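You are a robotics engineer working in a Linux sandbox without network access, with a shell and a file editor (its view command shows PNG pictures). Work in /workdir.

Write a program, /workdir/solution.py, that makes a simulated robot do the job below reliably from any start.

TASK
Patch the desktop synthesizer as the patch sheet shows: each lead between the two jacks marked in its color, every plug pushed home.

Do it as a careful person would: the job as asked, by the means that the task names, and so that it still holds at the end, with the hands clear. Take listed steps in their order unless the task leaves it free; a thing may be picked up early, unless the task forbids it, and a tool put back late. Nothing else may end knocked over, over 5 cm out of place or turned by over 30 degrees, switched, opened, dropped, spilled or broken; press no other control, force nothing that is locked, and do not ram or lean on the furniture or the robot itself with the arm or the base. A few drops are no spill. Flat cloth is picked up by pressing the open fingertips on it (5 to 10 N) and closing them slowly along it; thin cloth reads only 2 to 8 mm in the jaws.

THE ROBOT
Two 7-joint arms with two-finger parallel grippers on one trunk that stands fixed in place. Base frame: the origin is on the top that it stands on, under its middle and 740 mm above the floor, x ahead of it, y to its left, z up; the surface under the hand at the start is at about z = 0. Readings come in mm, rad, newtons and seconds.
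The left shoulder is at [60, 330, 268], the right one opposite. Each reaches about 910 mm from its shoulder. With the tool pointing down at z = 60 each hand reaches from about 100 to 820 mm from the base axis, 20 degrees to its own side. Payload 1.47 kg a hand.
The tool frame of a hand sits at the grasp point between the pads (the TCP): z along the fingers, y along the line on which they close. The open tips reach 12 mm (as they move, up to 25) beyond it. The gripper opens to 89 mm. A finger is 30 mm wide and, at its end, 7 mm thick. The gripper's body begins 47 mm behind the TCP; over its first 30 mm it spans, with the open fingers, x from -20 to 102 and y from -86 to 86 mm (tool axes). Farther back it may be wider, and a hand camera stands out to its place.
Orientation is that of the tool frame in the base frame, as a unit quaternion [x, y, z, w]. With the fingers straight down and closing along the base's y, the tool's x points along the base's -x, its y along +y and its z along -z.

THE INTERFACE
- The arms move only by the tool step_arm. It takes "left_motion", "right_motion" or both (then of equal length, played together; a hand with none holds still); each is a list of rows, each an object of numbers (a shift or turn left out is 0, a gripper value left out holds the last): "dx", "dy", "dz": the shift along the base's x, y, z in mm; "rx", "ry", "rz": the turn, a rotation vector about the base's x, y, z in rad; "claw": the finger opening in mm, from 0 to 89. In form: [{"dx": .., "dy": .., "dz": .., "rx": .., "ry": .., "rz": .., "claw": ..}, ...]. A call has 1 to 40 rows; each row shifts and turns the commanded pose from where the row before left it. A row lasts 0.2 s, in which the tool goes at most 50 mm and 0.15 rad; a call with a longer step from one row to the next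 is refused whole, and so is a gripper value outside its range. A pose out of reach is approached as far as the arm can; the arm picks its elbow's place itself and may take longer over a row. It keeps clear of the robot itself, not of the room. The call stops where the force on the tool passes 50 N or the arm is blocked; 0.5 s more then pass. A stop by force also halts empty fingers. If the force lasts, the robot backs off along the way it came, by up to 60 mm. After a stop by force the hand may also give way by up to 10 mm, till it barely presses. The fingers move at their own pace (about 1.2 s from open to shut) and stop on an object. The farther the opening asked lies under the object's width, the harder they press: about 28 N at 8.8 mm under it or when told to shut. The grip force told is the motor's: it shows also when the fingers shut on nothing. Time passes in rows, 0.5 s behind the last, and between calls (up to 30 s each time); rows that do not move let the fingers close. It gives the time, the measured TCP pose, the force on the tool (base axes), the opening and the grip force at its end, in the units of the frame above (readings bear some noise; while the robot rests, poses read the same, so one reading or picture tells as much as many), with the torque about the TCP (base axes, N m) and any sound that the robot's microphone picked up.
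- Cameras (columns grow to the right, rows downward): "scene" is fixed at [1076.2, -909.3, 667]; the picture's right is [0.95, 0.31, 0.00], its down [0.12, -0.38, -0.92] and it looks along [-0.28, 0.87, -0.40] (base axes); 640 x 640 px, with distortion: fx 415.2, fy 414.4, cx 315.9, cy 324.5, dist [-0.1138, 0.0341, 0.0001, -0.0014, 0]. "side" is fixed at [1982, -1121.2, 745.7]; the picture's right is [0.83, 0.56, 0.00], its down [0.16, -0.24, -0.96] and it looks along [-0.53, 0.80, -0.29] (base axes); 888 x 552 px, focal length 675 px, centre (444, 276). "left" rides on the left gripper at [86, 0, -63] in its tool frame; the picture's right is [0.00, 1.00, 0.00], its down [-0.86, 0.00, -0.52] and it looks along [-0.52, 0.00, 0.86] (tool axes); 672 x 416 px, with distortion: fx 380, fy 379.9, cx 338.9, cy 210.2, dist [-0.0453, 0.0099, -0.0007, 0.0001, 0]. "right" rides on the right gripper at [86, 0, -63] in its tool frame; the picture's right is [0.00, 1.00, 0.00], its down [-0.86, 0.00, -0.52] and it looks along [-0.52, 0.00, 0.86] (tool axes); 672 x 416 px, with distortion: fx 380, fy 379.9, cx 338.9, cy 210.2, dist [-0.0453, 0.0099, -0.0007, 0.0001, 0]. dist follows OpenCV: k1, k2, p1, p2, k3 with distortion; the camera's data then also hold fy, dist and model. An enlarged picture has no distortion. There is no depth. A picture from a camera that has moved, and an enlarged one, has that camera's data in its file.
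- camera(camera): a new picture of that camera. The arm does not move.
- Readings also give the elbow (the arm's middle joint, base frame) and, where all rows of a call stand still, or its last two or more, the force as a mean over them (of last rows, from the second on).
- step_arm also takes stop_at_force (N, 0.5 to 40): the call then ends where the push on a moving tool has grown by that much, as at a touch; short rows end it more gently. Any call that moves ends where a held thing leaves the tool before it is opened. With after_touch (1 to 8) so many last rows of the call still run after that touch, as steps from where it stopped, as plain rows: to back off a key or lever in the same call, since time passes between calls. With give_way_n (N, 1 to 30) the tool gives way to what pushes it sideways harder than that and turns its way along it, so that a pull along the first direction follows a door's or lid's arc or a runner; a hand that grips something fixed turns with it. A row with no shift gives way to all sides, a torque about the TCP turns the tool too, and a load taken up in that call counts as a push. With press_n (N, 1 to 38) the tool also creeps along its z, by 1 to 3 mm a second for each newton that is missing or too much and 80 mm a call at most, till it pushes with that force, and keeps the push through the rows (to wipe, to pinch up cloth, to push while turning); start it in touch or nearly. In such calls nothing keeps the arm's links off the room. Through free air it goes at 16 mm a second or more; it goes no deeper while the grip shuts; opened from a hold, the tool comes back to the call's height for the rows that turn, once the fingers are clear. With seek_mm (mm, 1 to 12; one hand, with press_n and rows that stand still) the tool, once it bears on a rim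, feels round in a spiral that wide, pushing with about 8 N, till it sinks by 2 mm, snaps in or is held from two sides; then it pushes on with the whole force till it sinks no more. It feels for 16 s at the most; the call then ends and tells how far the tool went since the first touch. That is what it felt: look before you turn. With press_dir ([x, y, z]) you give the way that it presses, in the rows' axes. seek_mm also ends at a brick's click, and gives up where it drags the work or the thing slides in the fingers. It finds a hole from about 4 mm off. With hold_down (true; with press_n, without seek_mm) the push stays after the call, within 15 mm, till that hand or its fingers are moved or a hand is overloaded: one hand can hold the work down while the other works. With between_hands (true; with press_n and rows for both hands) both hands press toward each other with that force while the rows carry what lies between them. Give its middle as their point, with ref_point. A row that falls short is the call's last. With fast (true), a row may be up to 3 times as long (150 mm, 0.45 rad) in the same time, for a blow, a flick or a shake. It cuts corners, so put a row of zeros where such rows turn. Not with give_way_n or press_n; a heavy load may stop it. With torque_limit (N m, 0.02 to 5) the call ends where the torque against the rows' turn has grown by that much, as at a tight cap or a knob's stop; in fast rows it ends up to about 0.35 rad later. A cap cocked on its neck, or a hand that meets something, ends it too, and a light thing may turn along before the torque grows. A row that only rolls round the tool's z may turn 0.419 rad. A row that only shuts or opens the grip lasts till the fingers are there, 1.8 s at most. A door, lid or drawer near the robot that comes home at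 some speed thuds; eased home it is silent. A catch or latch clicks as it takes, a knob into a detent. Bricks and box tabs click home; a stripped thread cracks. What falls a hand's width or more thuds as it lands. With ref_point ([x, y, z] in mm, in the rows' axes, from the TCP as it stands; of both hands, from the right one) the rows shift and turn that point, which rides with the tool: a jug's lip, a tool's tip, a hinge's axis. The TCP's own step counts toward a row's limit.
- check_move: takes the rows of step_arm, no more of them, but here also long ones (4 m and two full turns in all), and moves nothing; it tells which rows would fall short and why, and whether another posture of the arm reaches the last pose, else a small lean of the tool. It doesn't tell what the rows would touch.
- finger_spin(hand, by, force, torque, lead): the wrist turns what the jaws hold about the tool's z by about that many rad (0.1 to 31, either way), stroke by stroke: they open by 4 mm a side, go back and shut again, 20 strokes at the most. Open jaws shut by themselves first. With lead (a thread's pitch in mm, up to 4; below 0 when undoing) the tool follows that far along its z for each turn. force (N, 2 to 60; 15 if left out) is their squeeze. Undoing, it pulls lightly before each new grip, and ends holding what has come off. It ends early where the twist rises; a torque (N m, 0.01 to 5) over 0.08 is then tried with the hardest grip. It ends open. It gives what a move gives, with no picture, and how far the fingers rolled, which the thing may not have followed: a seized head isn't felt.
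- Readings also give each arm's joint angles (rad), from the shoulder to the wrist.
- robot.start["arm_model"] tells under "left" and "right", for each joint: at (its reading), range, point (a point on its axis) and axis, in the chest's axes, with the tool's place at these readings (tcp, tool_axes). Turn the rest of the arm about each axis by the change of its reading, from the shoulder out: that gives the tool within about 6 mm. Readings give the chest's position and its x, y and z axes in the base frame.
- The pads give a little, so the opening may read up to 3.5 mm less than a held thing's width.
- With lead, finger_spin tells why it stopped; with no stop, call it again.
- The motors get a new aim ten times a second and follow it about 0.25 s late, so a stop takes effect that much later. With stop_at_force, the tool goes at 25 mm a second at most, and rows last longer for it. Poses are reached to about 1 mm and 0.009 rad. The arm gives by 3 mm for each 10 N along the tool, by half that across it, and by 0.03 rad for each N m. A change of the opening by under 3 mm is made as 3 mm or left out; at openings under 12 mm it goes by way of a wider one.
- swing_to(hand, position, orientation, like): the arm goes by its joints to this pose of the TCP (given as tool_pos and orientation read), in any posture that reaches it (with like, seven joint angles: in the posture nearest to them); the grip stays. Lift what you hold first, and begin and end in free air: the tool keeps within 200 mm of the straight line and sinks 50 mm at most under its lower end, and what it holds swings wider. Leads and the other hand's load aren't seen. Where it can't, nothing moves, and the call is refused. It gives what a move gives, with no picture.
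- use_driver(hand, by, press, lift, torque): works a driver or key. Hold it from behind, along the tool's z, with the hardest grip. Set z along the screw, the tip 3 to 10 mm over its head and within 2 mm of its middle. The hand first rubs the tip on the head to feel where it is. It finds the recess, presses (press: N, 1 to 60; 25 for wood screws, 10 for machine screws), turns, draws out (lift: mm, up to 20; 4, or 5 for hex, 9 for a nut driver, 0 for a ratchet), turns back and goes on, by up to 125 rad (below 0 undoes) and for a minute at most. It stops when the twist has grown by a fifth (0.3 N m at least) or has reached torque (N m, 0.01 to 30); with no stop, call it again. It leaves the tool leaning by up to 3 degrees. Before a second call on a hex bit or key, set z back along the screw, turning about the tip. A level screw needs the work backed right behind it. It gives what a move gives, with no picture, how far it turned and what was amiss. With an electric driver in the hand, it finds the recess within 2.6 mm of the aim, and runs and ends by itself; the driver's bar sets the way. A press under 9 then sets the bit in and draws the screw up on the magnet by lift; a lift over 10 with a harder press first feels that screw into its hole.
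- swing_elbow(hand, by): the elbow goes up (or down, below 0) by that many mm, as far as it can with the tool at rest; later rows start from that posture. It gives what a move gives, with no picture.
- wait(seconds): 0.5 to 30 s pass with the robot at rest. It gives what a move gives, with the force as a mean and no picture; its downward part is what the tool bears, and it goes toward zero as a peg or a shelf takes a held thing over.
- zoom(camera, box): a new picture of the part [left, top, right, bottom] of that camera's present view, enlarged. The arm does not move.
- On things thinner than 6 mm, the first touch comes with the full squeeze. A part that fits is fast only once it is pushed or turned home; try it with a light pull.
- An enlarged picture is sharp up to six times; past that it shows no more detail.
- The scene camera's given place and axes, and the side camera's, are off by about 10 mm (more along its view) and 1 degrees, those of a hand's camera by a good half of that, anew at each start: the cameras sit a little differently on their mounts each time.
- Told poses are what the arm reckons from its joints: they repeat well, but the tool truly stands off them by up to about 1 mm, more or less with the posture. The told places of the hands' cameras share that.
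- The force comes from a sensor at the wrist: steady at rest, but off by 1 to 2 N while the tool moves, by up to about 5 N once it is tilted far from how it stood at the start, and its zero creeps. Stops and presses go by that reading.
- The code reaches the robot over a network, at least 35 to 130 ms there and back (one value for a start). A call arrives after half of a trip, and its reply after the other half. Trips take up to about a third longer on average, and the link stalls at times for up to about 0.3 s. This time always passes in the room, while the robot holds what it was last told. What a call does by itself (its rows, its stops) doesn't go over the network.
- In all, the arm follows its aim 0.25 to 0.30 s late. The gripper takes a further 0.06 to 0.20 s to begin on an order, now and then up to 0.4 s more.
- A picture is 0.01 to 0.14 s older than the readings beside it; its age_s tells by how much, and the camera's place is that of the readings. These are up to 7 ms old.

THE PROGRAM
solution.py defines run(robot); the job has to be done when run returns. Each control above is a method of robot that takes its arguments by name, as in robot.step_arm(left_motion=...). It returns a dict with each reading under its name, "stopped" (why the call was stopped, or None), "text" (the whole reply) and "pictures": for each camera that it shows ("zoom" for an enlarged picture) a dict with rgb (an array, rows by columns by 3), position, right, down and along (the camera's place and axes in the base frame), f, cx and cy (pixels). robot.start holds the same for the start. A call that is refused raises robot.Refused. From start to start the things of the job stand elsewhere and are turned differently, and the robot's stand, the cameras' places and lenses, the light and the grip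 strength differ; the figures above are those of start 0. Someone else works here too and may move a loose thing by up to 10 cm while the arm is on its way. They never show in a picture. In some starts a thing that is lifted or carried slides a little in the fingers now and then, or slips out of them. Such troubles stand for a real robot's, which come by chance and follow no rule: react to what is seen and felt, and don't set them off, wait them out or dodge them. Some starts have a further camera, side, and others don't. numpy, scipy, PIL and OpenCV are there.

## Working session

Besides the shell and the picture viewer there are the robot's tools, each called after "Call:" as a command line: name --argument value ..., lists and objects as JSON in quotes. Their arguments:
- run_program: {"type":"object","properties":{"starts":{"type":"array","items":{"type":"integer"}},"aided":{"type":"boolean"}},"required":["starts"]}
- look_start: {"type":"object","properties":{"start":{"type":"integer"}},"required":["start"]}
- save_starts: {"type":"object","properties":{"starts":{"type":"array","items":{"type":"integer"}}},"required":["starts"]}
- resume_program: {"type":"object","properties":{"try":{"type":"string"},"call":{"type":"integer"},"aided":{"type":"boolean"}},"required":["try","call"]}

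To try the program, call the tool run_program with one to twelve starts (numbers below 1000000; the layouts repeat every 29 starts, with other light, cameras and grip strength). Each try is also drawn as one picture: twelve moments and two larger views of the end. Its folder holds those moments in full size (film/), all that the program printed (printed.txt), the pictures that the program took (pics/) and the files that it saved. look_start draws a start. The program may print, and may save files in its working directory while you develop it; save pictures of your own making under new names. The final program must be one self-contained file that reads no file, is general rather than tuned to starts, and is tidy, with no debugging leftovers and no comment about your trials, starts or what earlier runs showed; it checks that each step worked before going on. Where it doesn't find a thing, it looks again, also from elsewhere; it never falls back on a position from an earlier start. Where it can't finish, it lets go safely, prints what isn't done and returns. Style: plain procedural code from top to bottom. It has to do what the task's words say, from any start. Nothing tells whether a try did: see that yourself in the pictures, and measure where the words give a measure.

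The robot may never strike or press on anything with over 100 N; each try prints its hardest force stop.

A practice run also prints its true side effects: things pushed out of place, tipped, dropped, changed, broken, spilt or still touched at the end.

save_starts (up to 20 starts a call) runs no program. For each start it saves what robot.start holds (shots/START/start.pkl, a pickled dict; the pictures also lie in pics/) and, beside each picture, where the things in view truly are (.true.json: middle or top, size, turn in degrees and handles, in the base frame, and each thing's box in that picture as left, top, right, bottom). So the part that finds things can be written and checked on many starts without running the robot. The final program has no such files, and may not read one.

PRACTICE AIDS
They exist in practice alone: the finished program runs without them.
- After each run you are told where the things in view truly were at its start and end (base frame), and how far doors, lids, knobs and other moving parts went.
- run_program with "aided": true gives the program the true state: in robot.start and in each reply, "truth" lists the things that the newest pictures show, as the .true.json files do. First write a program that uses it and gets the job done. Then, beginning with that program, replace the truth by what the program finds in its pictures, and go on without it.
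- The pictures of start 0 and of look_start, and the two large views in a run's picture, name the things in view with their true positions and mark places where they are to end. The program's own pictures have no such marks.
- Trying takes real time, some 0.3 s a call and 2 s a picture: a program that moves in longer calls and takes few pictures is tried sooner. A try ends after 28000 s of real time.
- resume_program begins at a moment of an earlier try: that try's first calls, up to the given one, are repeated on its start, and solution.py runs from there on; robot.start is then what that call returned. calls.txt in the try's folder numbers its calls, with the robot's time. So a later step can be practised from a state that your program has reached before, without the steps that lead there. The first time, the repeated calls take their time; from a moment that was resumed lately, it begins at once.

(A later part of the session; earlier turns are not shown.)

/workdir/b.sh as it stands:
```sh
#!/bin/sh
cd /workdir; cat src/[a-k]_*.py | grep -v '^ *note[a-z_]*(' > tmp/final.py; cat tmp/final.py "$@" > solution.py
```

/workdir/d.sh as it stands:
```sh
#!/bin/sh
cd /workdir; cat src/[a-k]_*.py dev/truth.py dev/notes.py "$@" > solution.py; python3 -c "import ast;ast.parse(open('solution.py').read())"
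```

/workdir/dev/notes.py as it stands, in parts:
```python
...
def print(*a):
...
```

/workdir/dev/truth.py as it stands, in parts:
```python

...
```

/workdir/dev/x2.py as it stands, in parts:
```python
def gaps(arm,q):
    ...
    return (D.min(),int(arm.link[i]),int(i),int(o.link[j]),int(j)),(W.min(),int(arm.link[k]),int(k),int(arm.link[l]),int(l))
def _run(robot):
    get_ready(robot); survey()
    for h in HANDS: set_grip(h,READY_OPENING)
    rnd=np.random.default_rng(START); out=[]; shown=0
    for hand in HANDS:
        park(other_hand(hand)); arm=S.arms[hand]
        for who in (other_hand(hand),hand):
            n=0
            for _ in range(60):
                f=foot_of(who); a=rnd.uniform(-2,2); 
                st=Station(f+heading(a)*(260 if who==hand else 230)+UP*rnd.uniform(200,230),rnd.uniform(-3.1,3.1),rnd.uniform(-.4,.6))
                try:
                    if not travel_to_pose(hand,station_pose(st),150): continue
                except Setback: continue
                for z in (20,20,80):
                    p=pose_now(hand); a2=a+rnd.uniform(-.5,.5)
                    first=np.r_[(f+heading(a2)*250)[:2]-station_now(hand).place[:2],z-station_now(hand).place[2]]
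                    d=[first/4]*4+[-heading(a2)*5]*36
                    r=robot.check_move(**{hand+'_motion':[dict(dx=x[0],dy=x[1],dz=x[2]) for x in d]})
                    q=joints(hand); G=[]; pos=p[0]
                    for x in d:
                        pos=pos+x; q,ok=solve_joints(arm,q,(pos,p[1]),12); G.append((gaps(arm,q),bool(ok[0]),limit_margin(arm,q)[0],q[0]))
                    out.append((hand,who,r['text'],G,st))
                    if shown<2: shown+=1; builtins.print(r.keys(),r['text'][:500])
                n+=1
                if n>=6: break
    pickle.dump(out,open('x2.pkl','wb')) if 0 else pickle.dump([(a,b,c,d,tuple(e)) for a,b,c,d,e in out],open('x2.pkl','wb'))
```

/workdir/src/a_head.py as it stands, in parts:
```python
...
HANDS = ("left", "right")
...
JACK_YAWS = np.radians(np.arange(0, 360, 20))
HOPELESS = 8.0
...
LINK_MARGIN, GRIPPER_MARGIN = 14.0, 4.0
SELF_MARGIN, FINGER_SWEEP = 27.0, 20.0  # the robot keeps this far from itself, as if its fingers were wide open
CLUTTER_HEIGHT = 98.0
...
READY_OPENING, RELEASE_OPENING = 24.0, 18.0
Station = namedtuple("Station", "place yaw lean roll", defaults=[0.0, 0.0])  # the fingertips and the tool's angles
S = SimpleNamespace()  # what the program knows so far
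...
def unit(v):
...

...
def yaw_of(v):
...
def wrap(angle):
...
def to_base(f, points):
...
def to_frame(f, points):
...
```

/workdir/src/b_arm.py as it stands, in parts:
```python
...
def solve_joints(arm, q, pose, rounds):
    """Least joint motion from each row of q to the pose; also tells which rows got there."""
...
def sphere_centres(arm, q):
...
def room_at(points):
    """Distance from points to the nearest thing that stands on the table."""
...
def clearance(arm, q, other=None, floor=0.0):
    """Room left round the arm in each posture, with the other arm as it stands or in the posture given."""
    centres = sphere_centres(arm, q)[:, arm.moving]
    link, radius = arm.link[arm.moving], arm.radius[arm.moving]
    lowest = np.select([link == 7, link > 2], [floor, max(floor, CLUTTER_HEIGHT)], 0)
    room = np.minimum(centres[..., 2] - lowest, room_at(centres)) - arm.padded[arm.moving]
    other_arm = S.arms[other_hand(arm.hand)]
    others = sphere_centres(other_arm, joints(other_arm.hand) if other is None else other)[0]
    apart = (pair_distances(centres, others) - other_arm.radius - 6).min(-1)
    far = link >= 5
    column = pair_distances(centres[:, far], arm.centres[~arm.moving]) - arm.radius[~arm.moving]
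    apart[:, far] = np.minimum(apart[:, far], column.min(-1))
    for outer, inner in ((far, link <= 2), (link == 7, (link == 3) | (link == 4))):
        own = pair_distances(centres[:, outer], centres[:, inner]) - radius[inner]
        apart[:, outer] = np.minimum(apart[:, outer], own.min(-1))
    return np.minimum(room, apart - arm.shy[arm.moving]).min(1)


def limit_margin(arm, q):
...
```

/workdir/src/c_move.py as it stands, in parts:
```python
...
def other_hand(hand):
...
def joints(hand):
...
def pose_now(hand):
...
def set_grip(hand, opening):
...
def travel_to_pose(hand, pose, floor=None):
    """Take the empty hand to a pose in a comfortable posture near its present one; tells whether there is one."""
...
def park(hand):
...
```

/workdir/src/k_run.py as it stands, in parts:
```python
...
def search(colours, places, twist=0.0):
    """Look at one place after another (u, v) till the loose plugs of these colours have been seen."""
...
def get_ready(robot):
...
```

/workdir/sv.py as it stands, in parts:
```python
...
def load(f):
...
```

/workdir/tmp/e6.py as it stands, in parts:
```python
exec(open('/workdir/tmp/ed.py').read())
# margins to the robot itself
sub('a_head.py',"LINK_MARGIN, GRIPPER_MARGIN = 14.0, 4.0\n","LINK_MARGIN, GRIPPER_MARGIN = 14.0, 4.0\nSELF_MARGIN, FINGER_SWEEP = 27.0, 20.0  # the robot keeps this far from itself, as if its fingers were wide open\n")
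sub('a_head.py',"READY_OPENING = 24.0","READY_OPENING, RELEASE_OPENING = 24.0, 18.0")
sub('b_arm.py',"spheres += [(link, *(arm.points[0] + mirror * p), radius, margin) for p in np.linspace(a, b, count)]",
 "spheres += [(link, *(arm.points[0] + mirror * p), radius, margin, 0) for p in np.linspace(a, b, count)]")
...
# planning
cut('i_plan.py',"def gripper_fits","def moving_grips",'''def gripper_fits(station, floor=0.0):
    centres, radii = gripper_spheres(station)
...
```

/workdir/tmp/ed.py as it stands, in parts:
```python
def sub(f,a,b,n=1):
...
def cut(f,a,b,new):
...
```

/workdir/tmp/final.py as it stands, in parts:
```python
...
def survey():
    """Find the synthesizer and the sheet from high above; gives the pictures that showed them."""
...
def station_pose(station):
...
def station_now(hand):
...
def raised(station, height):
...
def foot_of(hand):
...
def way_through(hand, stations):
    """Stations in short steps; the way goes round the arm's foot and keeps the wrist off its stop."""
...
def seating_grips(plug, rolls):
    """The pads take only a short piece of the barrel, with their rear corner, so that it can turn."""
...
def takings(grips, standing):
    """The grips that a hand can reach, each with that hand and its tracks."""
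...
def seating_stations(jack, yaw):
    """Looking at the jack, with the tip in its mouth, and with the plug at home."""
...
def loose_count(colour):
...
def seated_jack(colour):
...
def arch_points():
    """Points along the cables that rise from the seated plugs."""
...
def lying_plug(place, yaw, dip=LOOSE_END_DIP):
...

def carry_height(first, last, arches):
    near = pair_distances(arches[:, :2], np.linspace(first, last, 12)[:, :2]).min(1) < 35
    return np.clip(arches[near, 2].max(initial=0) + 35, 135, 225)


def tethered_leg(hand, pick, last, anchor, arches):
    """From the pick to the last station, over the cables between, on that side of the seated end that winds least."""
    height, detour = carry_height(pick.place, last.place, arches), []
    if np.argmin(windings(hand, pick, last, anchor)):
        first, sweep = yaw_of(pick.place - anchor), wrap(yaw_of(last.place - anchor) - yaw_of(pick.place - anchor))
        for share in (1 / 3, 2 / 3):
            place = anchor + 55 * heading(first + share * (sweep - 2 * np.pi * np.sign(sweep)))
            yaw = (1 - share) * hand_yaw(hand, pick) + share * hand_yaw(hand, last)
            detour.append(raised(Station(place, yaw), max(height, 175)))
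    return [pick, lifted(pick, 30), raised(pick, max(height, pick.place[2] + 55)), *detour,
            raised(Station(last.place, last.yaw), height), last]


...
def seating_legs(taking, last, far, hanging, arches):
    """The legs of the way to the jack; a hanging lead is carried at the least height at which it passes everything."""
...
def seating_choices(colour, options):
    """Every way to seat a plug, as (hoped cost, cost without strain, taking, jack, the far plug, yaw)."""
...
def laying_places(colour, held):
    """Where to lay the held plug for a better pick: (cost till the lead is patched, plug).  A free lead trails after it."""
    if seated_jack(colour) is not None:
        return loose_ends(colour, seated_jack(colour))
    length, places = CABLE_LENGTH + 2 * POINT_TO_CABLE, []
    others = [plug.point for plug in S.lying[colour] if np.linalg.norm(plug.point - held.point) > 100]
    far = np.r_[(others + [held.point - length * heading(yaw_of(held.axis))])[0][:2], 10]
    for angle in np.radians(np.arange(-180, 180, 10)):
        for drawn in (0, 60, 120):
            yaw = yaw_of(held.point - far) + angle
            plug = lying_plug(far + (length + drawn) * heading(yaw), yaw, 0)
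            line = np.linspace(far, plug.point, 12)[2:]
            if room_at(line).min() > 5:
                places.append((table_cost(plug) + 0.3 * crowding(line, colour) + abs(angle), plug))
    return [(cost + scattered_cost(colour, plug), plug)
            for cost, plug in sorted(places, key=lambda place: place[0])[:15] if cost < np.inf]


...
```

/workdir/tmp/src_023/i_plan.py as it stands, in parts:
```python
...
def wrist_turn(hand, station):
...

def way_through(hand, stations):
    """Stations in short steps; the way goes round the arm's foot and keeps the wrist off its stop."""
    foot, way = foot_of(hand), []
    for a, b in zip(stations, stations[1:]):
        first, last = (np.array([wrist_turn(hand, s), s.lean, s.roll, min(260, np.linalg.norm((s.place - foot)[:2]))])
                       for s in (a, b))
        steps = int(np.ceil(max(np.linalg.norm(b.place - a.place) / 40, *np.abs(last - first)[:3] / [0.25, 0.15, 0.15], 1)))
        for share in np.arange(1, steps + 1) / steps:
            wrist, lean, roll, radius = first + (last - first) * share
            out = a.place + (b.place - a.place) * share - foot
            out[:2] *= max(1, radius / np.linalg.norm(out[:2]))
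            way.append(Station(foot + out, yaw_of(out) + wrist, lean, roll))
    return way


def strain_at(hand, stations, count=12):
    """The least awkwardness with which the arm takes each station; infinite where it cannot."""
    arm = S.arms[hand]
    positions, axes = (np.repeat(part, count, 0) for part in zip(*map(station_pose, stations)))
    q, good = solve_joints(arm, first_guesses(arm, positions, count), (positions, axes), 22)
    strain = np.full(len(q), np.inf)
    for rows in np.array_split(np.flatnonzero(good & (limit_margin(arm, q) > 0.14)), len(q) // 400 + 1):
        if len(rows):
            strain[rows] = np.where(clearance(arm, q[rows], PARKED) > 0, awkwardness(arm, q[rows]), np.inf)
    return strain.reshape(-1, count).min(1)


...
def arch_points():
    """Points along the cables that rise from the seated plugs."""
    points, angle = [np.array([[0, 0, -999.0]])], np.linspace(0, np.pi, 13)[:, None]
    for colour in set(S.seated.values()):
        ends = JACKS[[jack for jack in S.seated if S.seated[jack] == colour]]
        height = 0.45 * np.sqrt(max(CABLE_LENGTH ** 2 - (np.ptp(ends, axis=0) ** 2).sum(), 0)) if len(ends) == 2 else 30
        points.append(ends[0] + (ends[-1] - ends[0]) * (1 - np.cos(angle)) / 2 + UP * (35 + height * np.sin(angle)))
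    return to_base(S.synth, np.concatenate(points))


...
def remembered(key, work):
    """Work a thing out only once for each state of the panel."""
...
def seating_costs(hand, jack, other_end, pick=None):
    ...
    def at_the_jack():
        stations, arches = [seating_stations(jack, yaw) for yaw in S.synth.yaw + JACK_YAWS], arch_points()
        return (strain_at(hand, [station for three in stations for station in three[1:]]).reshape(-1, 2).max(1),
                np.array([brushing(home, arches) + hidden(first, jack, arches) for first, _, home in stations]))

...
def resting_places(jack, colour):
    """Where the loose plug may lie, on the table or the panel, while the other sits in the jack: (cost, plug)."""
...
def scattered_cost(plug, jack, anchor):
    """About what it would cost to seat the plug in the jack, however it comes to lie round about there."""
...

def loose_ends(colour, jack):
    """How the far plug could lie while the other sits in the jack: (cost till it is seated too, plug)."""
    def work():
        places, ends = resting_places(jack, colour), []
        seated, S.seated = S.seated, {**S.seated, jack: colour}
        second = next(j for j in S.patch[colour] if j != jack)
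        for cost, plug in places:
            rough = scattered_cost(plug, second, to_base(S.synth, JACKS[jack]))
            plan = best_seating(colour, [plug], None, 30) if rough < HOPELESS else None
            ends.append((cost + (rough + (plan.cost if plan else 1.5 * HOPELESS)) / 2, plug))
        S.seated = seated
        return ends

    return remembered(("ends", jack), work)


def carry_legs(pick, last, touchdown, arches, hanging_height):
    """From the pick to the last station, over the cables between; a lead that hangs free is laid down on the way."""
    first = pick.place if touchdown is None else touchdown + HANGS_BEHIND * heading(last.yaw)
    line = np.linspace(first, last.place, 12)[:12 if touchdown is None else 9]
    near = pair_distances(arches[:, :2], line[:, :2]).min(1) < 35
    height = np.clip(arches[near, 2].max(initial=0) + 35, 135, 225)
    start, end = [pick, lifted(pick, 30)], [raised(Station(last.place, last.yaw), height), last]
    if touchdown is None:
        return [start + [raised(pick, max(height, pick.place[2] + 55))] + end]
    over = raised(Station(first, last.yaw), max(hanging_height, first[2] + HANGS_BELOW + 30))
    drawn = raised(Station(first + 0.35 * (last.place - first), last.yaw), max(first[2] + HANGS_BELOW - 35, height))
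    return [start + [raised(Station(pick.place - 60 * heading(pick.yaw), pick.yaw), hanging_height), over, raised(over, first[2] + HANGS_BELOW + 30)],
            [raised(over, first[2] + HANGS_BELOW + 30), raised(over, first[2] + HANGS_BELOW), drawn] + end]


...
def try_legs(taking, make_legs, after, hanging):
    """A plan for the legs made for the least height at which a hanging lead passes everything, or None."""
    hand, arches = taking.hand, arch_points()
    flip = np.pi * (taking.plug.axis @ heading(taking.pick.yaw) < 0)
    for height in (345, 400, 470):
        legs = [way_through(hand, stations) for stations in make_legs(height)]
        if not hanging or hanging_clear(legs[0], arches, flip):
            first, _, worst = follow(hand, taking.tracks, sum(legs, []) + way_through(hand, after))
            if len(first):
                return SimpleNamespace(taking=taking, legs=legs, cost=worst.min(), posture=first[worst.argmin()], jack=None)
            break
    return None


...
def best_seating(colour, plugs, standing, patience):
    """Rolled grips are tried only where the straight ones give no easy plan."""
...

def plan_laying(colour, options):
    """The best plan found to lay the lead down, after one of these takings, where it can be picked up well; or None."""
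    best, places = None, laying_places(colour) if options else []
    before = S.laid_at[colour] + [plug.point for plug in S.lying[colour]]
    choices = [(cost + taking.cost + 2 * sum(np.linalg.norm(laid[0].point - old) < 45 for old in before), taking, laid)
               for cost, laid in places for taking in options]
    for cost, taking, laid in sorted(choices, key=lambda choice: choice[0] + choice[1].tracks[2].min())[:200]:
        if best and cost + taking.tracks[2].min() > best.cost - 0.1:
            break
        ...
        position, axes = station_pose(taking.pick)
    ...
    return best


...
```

```bash
cd /workdir && python3 - <<'E'
s=open('dev/x2.py').read(); s=s[:s.index('def _run')]
s+='''def rows_for(hand,way):
    path=[pose_now(hand)]+[station_pose(w) for w in way]
    return [dict(zip(("dx","dy","dz","rx","ry","rz"),np.r_[b[0]-a[0],Rotation.from_matrix(b[1]@a[1].T).as_rotvec()].tolist())) for a,b in zip(path,path[1:])]
def _run(robot):
    get_ready(robot); survey(); out=[]; t0=time.time()
    for h in HANDS: set_grip(h,READY_OPENING)
    near=min(HANDS,key=lambda h:np.linalg.norm(foot_of(h)-S.synth.origin)); sg=1 if near=='right' else -1
    for hand in HANDS:
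        park(other_hand(hand)); arm=S.arms[hand]
        p=to_base(S.synth,[-sg*60,0,200]); travel_to_pose(hand,station_pose(Station(p,yaw_of(p-foot_of(hand)),0)))
        for j in ((11,12,13,14,15,17,18) if sg>0 else (1,2,3,4,5,7)):
            for k,yaw in enumerate(S.synth.yaw+JACK_YAWS):
                st=seating_stations(j,yaw); way=way_through(hand,[station_now(hand),raised(Station(st[0].place,yaw),200),st[0]])[::-2][::-1]+st[1:]
                r=robot.check_move(**{hand+'_motion':rows_for(hand,way)})
                q=joints(hand); G=[]
                for w in way:
                    q,ok=solve_joints(arm,q,station_pose(w),14); G.append((gaps(arm,q),bool(ok[0]),limit_margin(arm,q)[0],q[0]))
                out.append((hand,j,k,r['text'],G))
    pickle.dump(out,open('x2.pkl','wb')); builtins.print(time.time()-t0)
'''
open('dev/x3.py','w').write(s)
E
./d.sh dev/x3.py
```

```text
(no output)
```

Call:
run_program --starts '[1,4]'

```text
start 1: the program ran to its end; ended at 72 s after 289 calls; force stops 0; side effects: none; picture: runs/025_start1/film.png
truly, at the start (base frame, mm): red mini lead middle [151.0, 140.0, 11.0]; red mini plug middle [-2.0, 148.0, 14.0], turned 84.0 degrees; red mini plug middle [304.0, 131.0, 14.0], turned -96.0 degrees; orange mini lead middle [155.0, 203.0, 11.0]; orange mini plug middle [1.0, 212.0, 14.0], turned 84.0 degrees; orange mini plug middle [308.0, 195.0, 14.0], turned -96.0 degrees; yellow mini lead middle [169.0, -490.0, 11.0]; yellow mini plug middle [15.0, -485.0, 14.0], turned 86.0 degrees; yellow mini plug middle [322.0, -495.0, 14.0], turned -94.0 degrees; green mini lead middle [153.0, 172.0, 11.0]; green mini plug middle [0.0, 180.0, 14.0], turned 84.0 degrees; green mini plug middle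 [306.0, 163.0, 14.0], turned -96.0 degrees; blue mini lead middle [167.0, -554.0, 11.0]; blue mini plug middle [13.0, -549.0, 14.0], turned 86.0 degrees; blue mini plug middle [320.0, -559.0, 14.0], turned -94.0 degrees; purple mini lead middle [149.0, 108.0, 11.0]
truly, at the end (base frame, mm): red mini lead middle [151.0, 140.0, 11.0]; red mini plug middle [-2.0, 148.0, 14.0], turned 84.0 degrees; red mini plug middle [304.0, 131.0, 14.0], turned -96.0 degrees; orange mini lead middle [155.0, 203.0, 11.0]; orange mini plug middle [1.0, 212.0, 14.0], turned 84.0 degrees; orange mini plug middle [308.0, 195.0, 14.0], turned -96.0 degrees; yellow mini lead middle [169.0, -490.0, 11.0]; yellow mini plug middle [15.0, -485.0, 14.0], turned 86.0 degrees; yellow mini plug middle [322.0, -495.0, 14.0], turned -94.0 degrees; green mini lead middle [153.0, 172.0, 11.0]; green mini plug middle [0.0, 180.0, 14.0], turned 84.0 degrees; green mini plug middle [306.0, 163.0, 14.0], turned -96.0 degrees; blue mini lead middle [167.0, -554.0, 11.0]; blue mini plug middle [13.0, -549.0, 14.0], turned 86.0 degrees; blue mini plug middle [320.0, -559.0, 14.0], turned -94.0 degrees; purple mini lead middle [149.0, 108.0, 11.0]
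122.20625185966492

start 4: the program ran to its end; ended at 58 s after 247 calls; force stops 0; side effects: none; picture: runs/025_start4/film.png
truly, at the start (base frame, mm): red mini lead middle [142.0, 440.0, 11.0]; red mini plug middle [-12.0, 439.0, 14.0], turned 88.0 degrees; red mini plug middle [295.0, 440.0, 14.0], turned -93.0 degrees; orange mini lead middle [142.0, 504.0, 11.0]; orange mini plug middle [-12.0, 503.0, 14.0], turned 88.0 degrees; orange mini plug middle [295.0, 504.0, 14.0], turned -92.0 degrees; yellow mini lead middle [165.0, -184.0, 11.0]; yellow mini plug middle [11.0, -184.0, 14.0], turned 88.0 degrees; yellow mini plug middle [318.0, -184.0, 14.0], turned -92.0 degrees; green mini lead middle [142.0, 472.0, 11.0]; green mini plug middle [-12.0, 471.0, 14.0], turned 88.0 degrees; green mini plug middle [295.0, 472.0, 14.0], turned -92.0 degrees; blue mini lead middle [165.0, -248.0, 11.0]; blue mini plug middle [11.0, -248.0, 14.0], turned 88.0 degrees; blue mini plug middle [318.0, -248.0, 14.0], turned -92.0 degrees; purple mini lead middle [142.0, 408.0, 11.0]
truly, at the end (base frame, mm): red mini lead middle [142.0, 440.0, 11.0]; red mini plug middle [-12.0, 439.0, 14.0], turned 88.0 degrees; red mini plug middle [295.0, 440.0, 14.0], turned -93.0 degrees; orange mini lead middle [142.0, 504.0, 11.0]; orange mini plug middle [-12.0, 503.0, 14.0], turned 88.0 degrees; orange mini plug middle [295.0, 504.0, 14.0], turned -92.0 degrees; yellow mini lead middle [165.0, -184.0, 11.0]; yellow mini plug middle [11.0, -184.0, 14.0], turned 88.0 degrees; yellow mini plug middle [318.0, -184.0, 14.0], turned -92.0 degrees; green mini lead middle [142.0, 472.0, 11.0]; green mini plug middle [-12.0, 471.0, 14.0], turned 88.0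 degrees; green mini plug middle [295.0, 472.0, 14.0], turned -92.0 degrees; blue mini lead middle [165.0, -248.0, 11.0]; blue mini plug middle [11.0, -248.0, 14.0], turned 88.0 degrees; blue mini plug middle [318.0, -248.0, 14.0], turned -92.0 degrees; purple mini lead middle [142.0, 408.0, 11.0]
93.60908699035645
```

```bash
cd /workdir && cat > tmp/d2.py <<'E'
import pickle,re,numpy as np,collections
why=collections.Counter(); F=[];OK=[]
for s in(1,4):
    D=pickle.load(open(f'runs/025_start{s}/x2.pkl','rb')); T=collections.defaultdict(str)
    for hand,j,k,text,G in D:
        m=re.search(r'row ([\d, ]+) \(row (\d+): ([^;]*);',text)
        if not m: c='O'; OK.append((hand,j,k,G))
        else:
            r=m.group(3); why[r]+=1; rows=[int(x) for x in m.group(1).split(',')]
            c='b' if "robot's body" in r else 'a' if 'other arm' in r else 's' if 'itself' in r or 'shoulder' in r else 'x'
            if rows[-1]<len(G)-2: c=c.upper()
            F.append((hand,j,k,c,G[rows[0]-1]))
        T[j,hand]+=c
    print('start',s)
    for j in sorted({j for j,h in T}): print('j%-2d'%j,'l',T[j,'left'],' r',T[j,'right'])
print(why)
for own in(0,1):
    cat=lambda g:(g[1] if g[1]<7 else {56:'7back',57:'7cam'}.get(g[2],'7body' if g[2]<56 else '7fing'),g[3])
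    A=collections.defaultdict(list);B=collections.defaultdict(list)
    for hand,j,k,G in OK:
        g=min((x[0][own] for x in G if x[1]),key=lambda g:g[0])
        if g[0]<50: A[cat(g)].append(round(g[0]))
    for hand,j,k,c,g in F:
        if c.lower() in 'abs' and g[1] and (g[0][own][0]<g[0][1-own][0]): B[cat(g[0][own])].append(round(g[0][own][0]))
    print('own' if own else 'other')
    for c in sorted(set(A)|set(B),key=str): print(' ',c,'ok',sorted(A[c])[:12],'fail',sorted(B[c])[::-1][:12])
E
python3 tmp/d2.py
```

```text
start 1
j11 l OOOOOOOOOOOOOOOabO  r OOOOOOOOOOOOOssbbs
j12 l OOOOOOOOOOOOOOOaab  r sOOOOOOOOOOOOsssbb
j13 l OOOOOOOOOOOOOObbOO  r OOOOOOOOOOOOsssbbs
j14 l xxOOOOOOOOOOOaaaaO  r OOOOOOOOOOOOsbbbbs
j15 l OOOOOOOOOOOOOaaaaa  r bOOOOOOOOOOObsbbbb
j17 l aaxOAOAOOaaaaaaaaa  r bOOOOOOOObbbbbbbbb
j18 l xxxxxxXXxXXXxxxxxx  r OOOOOOOOOOOssbbsOO
start 4
j1  l OOOOOOOOOOsbbbbbss  r OOOOOOxxxxxxaaaaaO
j2  l OOOOOOOOOOOsbsssOO  r OOOOOOOOxxOOObOOOO
j3  l OOOOOOOOOOsbbbssOO  r OOOOOOOOOOOOaaOOOO
j4  l OOOOOOOOOsbbbbbssO  r OOOOOOOOOOaaaaaOOO
j5  l OOOOOOOOOOObbssOOO  r OOOOOOOOOOOOOOOOOO
j7  l OOOOOOOOOsbbbbsOOO  r OOOOOOOOOOOaabOOOO
Counter({"the arm would meet the robot's body": 54, 'the arm would meet the other arm': 39, 'joint 2, 4 at its end (1 is at the shoulder)': 30, 'the arm is stretched': 29, 'joint 4 at its end (1 is at the shoulder)': 2, 'joint 2, 4, 7 at its end (1 is at the shoulder)': 1, 'joint 4, 7 at its end (1 is at the shoulder)': 1})
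other
  ('7back', 1) ok [5, 16, 19, 23, 23, 27, 29, 29, 31, 33, 34, 36] fail [10, 8]
  ('7body', 0) ok [34, 39] fail []
  ('7body', 1) ok [24, 36, 39, 40, 40, 41, 42, 44, 47, 47, 49, 50] fail [20, 19, 19, 18]
  ('7cam', 0) ok [10, 31, 32, 37, 38] fail [18, 13, 11, 10, 9, 8, 6, 6, 1]
  ('7cam', 1) ok [] fail [16, 14, 12, 12, 7, 7, 7, 4, 3, 0, 0, -1]
  (6, 1) ok [14, 15, 15, 19, 21, 23, 23, 24, 27, 27, 28, 28] fail [10, 4, 3, -1]
  (6, 2) ok [-1, 9, 12, 22, 25, 34, 40, 42] fail [3, -7, -23]
own
  ('7back', 1) ok [8, 9, 14, 16, 26, 26, 26, 26, 28, 31, 32, 33] fail []
  ('7body', 1) ok [23, 30, 32, 35, 42, 42, 47] fail []
  ('7cam', 1) ok [] fail [10, 5, 2, 1, -2, -2, -4, -7, -9, -15, -16, -19]
  (5, 1) ok [28] fail []
  (5, 2) ok [26, 27, 28, 28, 29, 29, 30, 31, 31, 31, 33, 34] fail []
  (6, 1) ok [11, 19, 20, 22, 22, 26, 30, 30, 30, 31] fail []
```

```bash
cd /workdir && cat > tmp/e7.py <<'E'
exec(open('/workdir/tmp/ed.py').read())
sub('a_head.py',"SELF_MARGIN, FINGER_SWEEP = 27.0, 20.0  # the robot keeps this far from itself, as if its fingers were wide open","SELF_MARGIN, FINGER_SWEEP = 16.0, 10.0  # the robot keeps about this far from itself, and farther beside its fingers")
sub('b_arm.py',"other_arm.radius - 6)","other_arm.radius - 4)")
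E
python3 tmp/e7.py; ./b.sh dev/truth.py; python3 tmp/d1.py 1 4 | sed 's/np.float64//g' | tr -d "'" | grep -E 'j1[1-8]|j[1247] |whi|red|pur|yel|gre|pin'; (python3 tmp/t9.py 1 > tmp/o1.txt 2>&1 &  python3 tmp/t9.py 4 > tmp/o2.txt 2>&1; wait); cat tmp/o1.txt tmp/o2.txt
```

```text
j1  [-200  -56]  l 000001234664321000  r 64210000000001234.  
j2  [-146    8]  l 00......35.4310000  r 43......00011234.7  
j4  [-146  -56]  l 000000024353210000  r .432110000012345..  
j7  [-92 -56]    l 000000013463100000  r ..432211112234...7  
j11 [ 38 -24]    l 22111100121100...1  r ...4433344........  
j12 [ 16 -56]    l 1111100013210.....  r ....544444........  
j13 [70  8]      l ........121101..22  r ........34........  
j14 [ 92 -24]    l ...2111112111.....  r ...544445.........  
j15 [ 70 -56]    l .22111101311......  r .....555..........  
j17 [124 -56]    l ....211113........  r ..................  
j18 [178   8]    l ........1331......  r 64......5.........  
red [([-352, -208], [(r, 68, (0.2)), (r, 55, (0.2))]), ([-317, 83], [(l, 68, (1.3)), (r, 68, (0.2)), (r, 55, (0.3))])]
yel [([280, -233], []), ([309, 60], [(r, 68, (1.8))])]
gre [([-384, -204], []), ([-349, 87], [(l, 68, (1.6)), (r, 68, (0.2)), (r, 55, (0.3))])]
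pin [([312, -236], []), ([341, 57], [(r, 68, (1.7))])]
pur [([-321, -212], [(l, 55, (1.2)), (r, 68, (0.1)), (r, 55, (0.2))]), ([-285, 79], [(l, 68, (1.4)), (l, 55, (1.3)), (r, 68, (0.2)), (r, 55, (0.2))])]
whi [([248, -229], []), ([277, 63], [])]
j1  [-200  -56]  l ...5445...........  r .11112...........1  
j2  [-146    8]  l 43......4........5  r 21........221.1011  
j4  [-146  -56]  l ..44447...........  r 3101111223......11  
j7  [-92 -56]    l 4433445...........  r 3100011111.....011  
j11 [ 38 -24]    l 100011234....54321  r 331000000000000246  
j12 [ 16 -56]    l 21112234..7...4332  r 531000000000000035  
j13 [70  8]      l 00......246.442110  r 53......000000124.  
j14 [ 92 -24]    l 000000123476432100  r 442100000000001246  
j15 [ 70 -56]    l 000011234.7.543211  r 542000000000000235  
j17 [124 -56]    l 000000123675331100  r 753210000000012346  
j18 [178   8]    l 00......2435320000  r .4......000122355.  
red [([-291, -284], []), ([-332, 7], [])]
yel [([323, -177], []), ([284, 114], [(l, 68, (0.3)), (l, 55, (0.3)), (r, 68, (1.6))])]
gre [([-323, -288], []), ([-363, 3], [])]
pin [([355, -173], []), ([315, 118], [(l, 68, (0.3)), (l, 55, (0.4))])]
pur [([-259, -279], []), ([-300, 12], [])]
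whi [([291, -181], [(l, 68, (0.2)), (l, 55, (0.2))]), ([252, 110], [(l, 68, (0.2)), (r, 68, (1.3))])]
start 1 feet [-531. -140.  128. -184.]
whi move right 5.89 roll 0.0 [([283., 123.])] 6s | move right 6.32 roll 0.0 [([289., 183.])] 3s | move right 6.15 roll 0.0 [([339., 173.])] 3s | r j18 10.6 t55 r0 yaw 160 H 345 rest [ 13 -130 -41] -140 2s
blu r j11 9.9 t55 r0 yaw 60 H 345 rest [-148 -132 -41] -150 8s | move left 9.63 roll 0.0 [([-100., -189.])] 4s | move left 8.64 roll 0.0 [([-148., -132.])] 1s | move left 11.63 roll 0.0 [([-100., -189.])] 2s
pur l j13 5.9 t55 r0 yaw -40 H 364 rest [-145 -30  9] -170 6s | l j12 1.1 t55 r0 yaw 160 H 135  0s
pin move right 4.26 roll 0.0 [([347., 117.])] 6s | move right 4.39 roll 0.0 [([296., 117.])] 2s | move right 4.71 roll 0.0 [([291., 177.])] 1s | move right 4.49 roll 0.0 [([342., 176.])] 1s
gre r j7 3.7 t55 r0 yaw 60 H 345 rest [-294 -130 -41] -160 4s | r j10 2.1 t68 r0 yaw 160 H 225  0s
yel move right 4.95 roll 0.0 [([315., 120.])] 5s | r j3 6.6 t55 r0 yaw -80 H 470 rest [-326  50 -41] 160 1s | l j8 1.6 t55 r0 yaw 20 H 217  0s
ora r j5 3.9 t55 r0 yaw 20 H 345 rest [-257 -130 -41] -140 6s | r j4 1.0 t55 r0 yaw -140 H 172  0s
red r j2 2.0 t55 r0 yaw 20 H 345 rest [-311 -130 -41] -140 9s | r j1 0.5 t55 r0 yaw -140 H 135  0s
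start 4 feet [-192. -204.  462. -116.]
red move left 4.01 roll 0.0 [([-348., 126.])] 8s | l j2 3.4 t55 r0 yaw 160 H 345 rest [ -8 -157 -41] -50 1s | r j1 2.1 t55 r-16 yaw -20 H 135  1s
ora move left 4.57 roll 0.0 [([-340., 121.])] 10s | l j5 6.6 t55 r0 yaw 0 H 345 rest [-307  8 -41] -180 0s | r j4 1.9 t55 r-16 yaw -40 H 225  1s
yel l j3 4.5 t55 r0 yaw 80 H 345 rest [ 14 -189 -41] -50 7s | r j8 0.7 t55 r0 yaw -60 H 135  0s
gre move left 4.98 roll 0.0 [([-308., 126.])] 7s | l j7 5.7 t68 r0 yaw 0 H 345 rest [-278  52 -41] 150 0s | r j10 1.2 t55 r0 yaw 20 H 224  0s
pin l j14 2.9 t55 r0 yaw 40 H 345 rest [ -46 -189 -41] -130 5s | l j9 2.4 t55 r-16 yaw -40 H 217  0s
pur move left 5.56 roll 0.0 [([-316., 131.])] 7s | l j13 6.5 t55 r0 yaw -120 H 470 rest [282 45 -41] 10 0s | l j12 1.2 t55 r0 yaw -40 H 215  0s
blu l j17 3.2 t55 r0 yaw 40 H 345 rest [ -41 -194 -41] -140 6s | l j11 2.9 t55 r-16 yaw -80 H 225  1s
whi l j18 2.7 t55 r0 yaw 20 H 345 rest [ 40 -157 -41] -130 6s | l j15 1.2 t55 r0 yaw -80 H 225  0s
```

```bash
cd /workdir && cat > tmp/d3.py <<'E'
exec(open('/workdir/tmp/t9.py').read().split("if __name__")[0])
exec(open('/workdir/dev/x2.py').read().split('def _run')[0],m.__dict__)
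def why(t,way):
    arm=S.arms[t.hand]; q=t.tracks[1]
    for i,st in enumerate(way):
        q2,ok=m.solve_joints(arm,q,m.station_pose(st),5); lm=m.limit_margin(arm,q2); cl=m.clearance(arm,q2,m.PARKED)
        good=ok&(lm>.14)&(cl>0)
        if not good.any():
            k=np.argmax(ok*1+(lm>.14)+np.clip(cl,-50,0)/100); x=q2[k]
            g=m.gaps(arm,x); c=m.sphere_centres(arm,x)[0]; r=m.room_at(c)-arm.padded
            r[~arm.moving]=999
            jl=np.minimum(x-arm.limits[:,0],arm.limits[:,1]-x).argmin()
            return 'at %d/%d %s y%d: '%(i,len(way),m.to_frame(S.synth,st.place).round().astype(int),np.degrees(m.wrap(st.yaw-S.synth.yaw)))+('unreached ' if not ok[k] else '')+('limit q%d '%jl if lm[k]<=.14 else '')+('clear %d oth %d(%d-%d) own %d(%d-%d) room %d(%d)'%(cl[k],g[0][0],g[0][2],g[0][3],g[1][0],g[1][1],g[1][3],r.min(),r.argmin()) if cl[k]<=0 else '')
        q=q2[good]
    return 'ok'
def explain(c,plugs,n=10,rolls=(0,)):
    opts=m.takings([g for p in plugs for g in m.seating_grips(p,rolls)],None); hang=m.seated_jack(c) is None; seen=set(); A=m.arch_points()
    print(c,'takings',[(t.hand[0],round(np.degrees(t.tilt))) for t in opts])
    for hope,cost,t,j,far,yaw in m.seating_choices(c,opts):
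        key=(t.hand,j,id(far) if hang else yaw)
        if key in seen: continue
        seen.add(key); st=m.seating_stations(j,yaw); legs=m.seating_legs(t,st[0],far,hang,A)
        print(' %.1f %s j%d yaw %d far %s'%(hope,t.hand[0],j,np.degrees(m.wrap(yaw-S.synth.yaw)),m.to_frame(S.synth,far.point).round().astype(int)),'hang blocked' if legs is None else why(t,sum(legs,[])+m.way_through(t.hand,st+[m.raised(st[-1],215)])))
        if len(seen)>=n: break
def P(u,v,yaw,dip=0,z=-41): return m.lying_plug(m.to_base(S.synth,[u,v,z]),S.synth.yaw+np.radians(yaw),np.radians(dip))
exec(sys.argv[1])
E
python3 tmp/d3.py "
setup(1)
explain('white',[P(289,183,85)])
for j in (15,18): print(j,[(round(c,1),m.to_frame(S.synth,p.point)[:2].round().astype(int).tolist()) for c,p in m.loose_ends('white',j)])
S.seated={15:'white',18:'white',11:'blue'}
explain('blue',[P(-148,-132,-150,17)])
S.seated.update({17:'blue',12:'purple',13:'purple'})
explain('pink',[P(342,176,85)])
" | sed 's/np.float64//g'
```

```text
white takings [('r', 68), ('r', 55)]
 4.5 r j18 yaw 19 far [  13 -130  -41] at 21/39 [  48 -130  235] y19: clear -10 oth 422(56-2) own 18(7-1) room 181(10)
 5.7 r j15 yaw 140 far [282 -19 -41] at 23/33 [ 77 -62  85] y140: limit q3 clear 0 oth 455(57-1) own 5(7-1) room 73(74)
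 6.1 r j15 yaw 140 far [272  18 -41] at 22/32 [ 77 -62  85] y140: limit q3 clear 0 oth 455(57-1) own 5(7-1) room 73(74)
 6.1 r j15 yaw 140 far [285 -56 -41] at 22/32 [ 77 -62  85] y140: limit q3 clear 0 oth 455(57-1) own 5(7-1) room 73(74)
 6.3 r j15 yaw 99 far [ -95 -194  -41] at 31/41 [ 72 -66  85] y99: limit q3 clear -10 oth 444(11-1) own 10(7-1) room 81(74)
 6.3 r j15 yaw 99 far [-132 -130  -41] at 31/41 [ 72 -66  85] y99: limit q3 clear -10 oth 443(11-1) own 10(7-1) room 81(74)
 11.6 r j15 yaw 99 far [-145  -30    9] at 33/43 [ 72 -66  85] y99: limit q3 clear -10 oth 444(11-1) own 10(7-1) room 81(74)
 11.9 r j18 yaw 159 far [ 316 -157  -41] ok
 12.7 r j15 yaw 140 far [ 235 -194  -41] at 17/37 [ 212 -175  265] y140: clear -11 oth 276(23-2) own 23(7-1) room -1(23)
 12.8 r j15 yaw 140 far [ 256 -164  -41] at 18/35 [ 221 -129  223] y138: clear -3 oth 463(11-1) own 18(7-1) room 190(10)
15 [((4.5), [285, -56]), ((3.9), [282, -19]), ((3.9), [272, 18]), ((2.9), [-132, -130]), ((4.1), [-95, -194]), ((11.2), [235, -194]), ((11.3), [256, -164]), ((11.7), [272, -130]), ((12.1), [282, -93]), ((5.3), [-145, -30])]
18 [((3.0), [13, -130]), ((12.1), [252, -194]), ((12.3), [285, -178]), ((10.4), [316, -157])]
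blue takings [('l', 68), ('l', 55), ('r', 68), ('r', 55)]
 2.1 l j17 yaw 80 far [ 38 -24   0] at 18/32 [ 71 -79 154] y37: clear -9 oth 20(52-1) own 223(5-2) room 118(73)
 2.2 l j17 yaw 99 far [ 38 -24   0] at 19/34 [ 64 -81 154] y44: clear -7 oth 22(52-1) own 219(5-2) room 118(73)
 2.6 l j17 yaw 120 far [ 38 -24   0] at 19/35 [ 54 -83 154] y49: clear -3 oth 26(52-1) own 216(5-2) room 120(73)
 3.6 l j17 yaw 140 far [ 38 -24   0] at 20/36 [ 60 -80 154] y68: clear -5 oth 24(52-1) own 214(5-2) room -3(32)
 6.1 l j17 yaw 159 far [ 38 -24   0] at 23/38 [ 81 -73 164] y104: clear -4 oth 15(56-2) own 235(5-2) room 5(32)
 7.2 l j17 yaw -180 far [ 38 -24   0] at 23/39 [ 71 -73 167] y108: clear -2 oth 17(56-2) own 232(5-2) room 10(32)
pink takings [('r', 68), ('r', 55)]
 3.1 r j14 yaw 59 far [ -73 -162  -41] hang blocked
 4.3 r j14 yaw 59 far [ -46 -189  -41] hang blocked
 4.4 r j14 yaw 59 far [ -94 -132  -41] hang blocked
 4.6 r j9 yaw 59 far [-240 -130  -41] hang blocked
 5.8 r j14 yaw 59 far [-123  -30    9] ok
 10.5 r j14 yaw 80 far [304 -61 -41] ok
 10.5 r j14 yaw 80 far [294 -98 -41] ok
 11.2 r j14 yaw 120 far [307 -24 -41] ok
 11.6 r j14 yaw 120 far [304  13 -41] ok
 12.1 r j14 yaw 120 far [294  50 -41] ok
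```

```bash
cd /workdir && cat > tmp/e7.py <<'E'
exec(open('/workdir/tmp/ed.py').read())
sub('i_plan.py',"[np.array([[0, 0, -999.0]])]","[np.array([[9999.0, 0, 0]])]")
cut('i_plan.py',"def way_through","def strain_at",'''def way_through(hand, stations):
    """Stations in short steps; the way goes round the arms' feet and keeps the wrist off its stop."""
    feet, way = [foot_of(other_hand(hand)), foot_of(hand)], []
    for a, b in zip(stations, stations[1:]):
        first, last = (np.r_[wrist_turn(hand, s), s.lean, s.roll, np.linalg.norm((s.place - feet)[:, :2], axis=1).clip(0, 260)]
                       for s in (a, b))
        steps = int(np.ceil(max(np.linalg.norm(b.place - a.place) / 40, *np.abs(last - first)[:3] / [0.25, 0.15, 0.15], 1)))
        for share in np.arange(1, steps + 1) / steps:
            place, (wrist, lean, roll, *radii) = a.place + (b.place - a.place) * share, first + (last - first) * share
            for foot, radius in zip(feet, radii):
                out = (place - foot) * [1, 1, 0]
                place = place + unit(out) * max(0, radius - np.linalg.norm(out))
            way.append(Station(place, yaw_of(place - foot_of(hand)) + wrist, lean, roll))
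    return way


''')
sub('i_plan.py',"raised(Station(last.place, last.yaw), height)","raised(last, height)",9)
sub('i_plan.py',"*detour,\n            raised(last","*detour, raised(last")
sub('i_plan.py',"for station in three[1:]])\n        return np.array(cost), strain.reshape(-1, 2).max(1)","for station in three[::2]])\n        return np.array(cost), strain.reshape(-1, 2).max(1)")
sub('i_plan.py',"(345, 400, 470)","(345, 400, 470, 540)")
cut('i_plan.py',"def loose_ends","def carry_height",'''def outlook(colour, plug):
    """The same, but no less than a plan for the plug as it lies truly costs."""
    rough, worst = scattered_cost(colour, plug), 1.5 * HOPELESS * loose_count(colour)
    plan = best_seating(colour, [plug], None, 30) if rough < HOPELESS * loose_count(colour) else None
    return max(rough, plan.cost) if plan else worst


def loose_ends(colour, jack):
    """How the far plug could lie while the other sits in the jack: (cost till it is seated too, plug)."""
    def work():
        places = resting_places(jack, colour)
        seated, S.seated = S.seated, {**S.seated, jack: colour}
        ends = [(cost + outlook(colour, plug), plug) for cost, plug in places]
        S.seated = seated
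        return ends

    return remembered(("ends", jack), work)


''')
cut('i_plan.py',"    return [(cost + scattered_cost(colour, plug), plug)","def plan_laying",'''    places = [place for place in sorted(places, key=lambda place: place[0])[:15] if place[0] < np.inf]
    places.sort(key=lambda place: place[0] + scattered_cost(colour, place[1]))
    return [(cost + outlook(colour, plug), plug) for cost, plug in places[:5]]


''')
E
python3 tmp/e7.py; ./b.sh dev/truth.py; (python3 tmp/t9.py 1 6 > tmp/o1.txt 2>&1 &  python3 tmp/t9.py 4 27 > tmp/o2.txt 2>&1; wait); cat tmp/o1.txt tmp/o2.txt | sed 's/ roll 0.0//g'
```

```text
start 1 feet [-531. -140.  128. -184.]
whi move right 7.26 [([283., 123.])] 10s | r j15 6.2 t55 r0 yaw 160 H 345 rest [272 18 -41] 20 1s | r j18 2.1 t68 r0 yaw 20 H 135  0s
blu r j11 5.2 t55 r0 yaw 60 H 345 rest [-148 -132 -41] -150 5s | l j17 2.5 t55 r0 yaw 100 H 204  0s
pur r j13 3.6 t55 r0 yaw 20 H 345 rest [ -68 -157 -41] -130 5s | l j12 0.5 t55 r0 yaw -120 H 172  0s
pin r j14 4.2 t68 r0 yaw 80 H 540 rest [ -73 -162 -41] -140 6s | l j9 0.7 t55 r0 yaw -120 H 135  0s
gre r j7 3.8 t55 r0 yaw 60 H 345 rest [-294 -130 -41] -160 4s | r j10 2.1 t68 r0 yaw 160 H 225  0s
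yel r j3 5.2 t68 r0 yaw 60 H 540 rest [-289 -162 -41] -140 4s | l j8 1.8 t55 r0 yaw 20 H 217  0s
ora r j5 4.0 t55 r0 yaw 20 H 345 rest [-257 -130 -41] -140 6s | r j4 1.0 t55 r0 yaw -140 H 172  0s
red r j2 2.0 t55 r0 yaw 20 H 345 rest [-311 -130 -41] -140 9s | r j1 0.5 t55 r0 yaw -140 H 135  0s
start 6 feet [-507. -184.  153. -180.]
whi move right 8.31 [([273., 133.])] 9s | r j18 6.4 t68 r0 yaw 20 H 345 rest [ 13 -130 -41] -140 0s | l j15 0.8 t55 r0 yaw -140 H 135  0s
blu r j11 4.9 t55 r0 yaw 60 H 345 rest [-148 -132 -41] -150 4s | l j17 2.6 t55 r0 yaw 100 H 204  0s
pur r j13 4.0 t55 r0 yaw 20 H 345 rest [ -38 -178 -41] -120 7s | l j12 0.5 t55 r0 yaw -120 H 172  0s
pin r j14 4.6 t68 r0 yaw 80 H 540 rest [ -73 -162 -41] -140 6s | l j9 0.7 t55 r0 yaw -120 H 135  0s
gre r j7 4.6 t55 r0 yaw 60 H 345 rest [-278 -164 -41] -150 6s | r j10 2.0 t68 r0 yaw 160 H 225  0s
yel r j8 5.5 t68 r0 yaw 20 H 540 rest [-203 -130 -41] -140 6s | r j3 1.1 t55 r0 yaw -160 H 135  0s
ora r j4 3.7 t55 r0 yaw -80 H 345 rest [-348  18 -41] 160 10s | r j5 1.4 t55 r0 yaw 160 H 225  0s
red r j2 1.9 t55 r0 yaw 20 H 345 rest [-284 -157 -41] -130 9s | r j1 0.4 t55 r0 yaw -140 H 135  0s
start 4 feet [-192. -204.  462. -116.]
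red move left 4.53 [([-276., 130.])] 9s | l j1 2.8 t68 r0 yaw 120 H 345 rest [ -14 -164 -41] -30 0s | r j2 0.9 t55 r0 yaw -40 H 135  0s
ora l j5 4.7 t68 r0 yaw 160 H 540 rest [ 46 -157 -41] -50 9s | r j4 0.8 t55 r0 yaw -40 H 225  0s
yel l j3 3.8 t55 r0 yaw 80 H 345 rest [ 14 -189 -41] -50 7s | r j8 0.7 t55 r0 yaw -60 H 135  0s
gre move left 5.91 [([-308., 126.])] 9s | l j10 4.1 t68 r0 yaw 160 H 540 rest [ 181 -130 -41] -40 0s | r j7 1.3 t55 r0 yaw -60 H 225  0s
pin l j14 3.7 t55 r0 yaw 40 H 345 rest [ -46 -189 -41] -130 5s | l j9 2.4 t55 r-16 yaw -40 H 217  0s
pur move left 5.80 [([-316., 131.])] 9s | l j13 4.9 t55 r0 yaw 20 H 540 rest [ -4 -194 -41] -110 0s | r j12 0.7 t55 r0 yaw -100 H 215  0s
blu l j17 4.2 t55 r0 yaw 40 H 345 rest [ -41 -194 -41] -140 5s | l j11 2.9 t55 r-16 yaw -80 H 225  0s
whi l j18 2.8 t55 r0 yaw 20 H 345 rest [ 40 -157 -41] -130 6s | l j15 1.2 t55 r0 yaw -80 H 225  0s
start 27 feet [-510. -184.  150. -212.]
whi move right 6.86 [([285., 93.])] 11s | r j15 5.2 t55 r0 yaw 80 H 345 rest [ -68 -221 -41] -130 0s | l j18 1.9 t55 r0 yaw 160 H 150  0s
blu r j17 3.5 t55 r0 yaw 80 H 345 rest [ -41 -194 -41] -140 7s | l j11 0.9 t55 r0 yaw -140 H 135  0s
pur r j13 2.8 t55 r0 yaw 20 H 345 rest [ -38 -178 -41] -120 8s | l j12 0.5 t55 r0 yaw -120 H 172  0s
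pin r j14 4.1 t68 r0 yaw 60 H 540 rest [ -73 -162 -41] -140 7s | l j9 0.8 t55 r0 yaw -120 H 135  0s
gre r j7 3.2 t55 r0 yaw 80 H 345 rest [-257 -194 -41] -140 8s | l j10 1.8 t55 r0 yaw 20 H 187  0s
yel r j3 5.0 t68 r0 yaw 60 H 540 rest [-262 -189 -41] -130 8s | l j8 1.8 t55 r0 yaw 20 H 217  0s
ora r j5 3.3 t55 r0 yaw 160 H 345 rest [ -18 -194 -41] -70 10s | l j4 0.6 t55 r0 yaw -80 H 147  0s
red r j2 2.2 t55 r0 yaw 160 H 345 rest [ -38 -178 -41] -60 10s | l j1 0.8 t55 r0 yaw -60 H 147  0s
```

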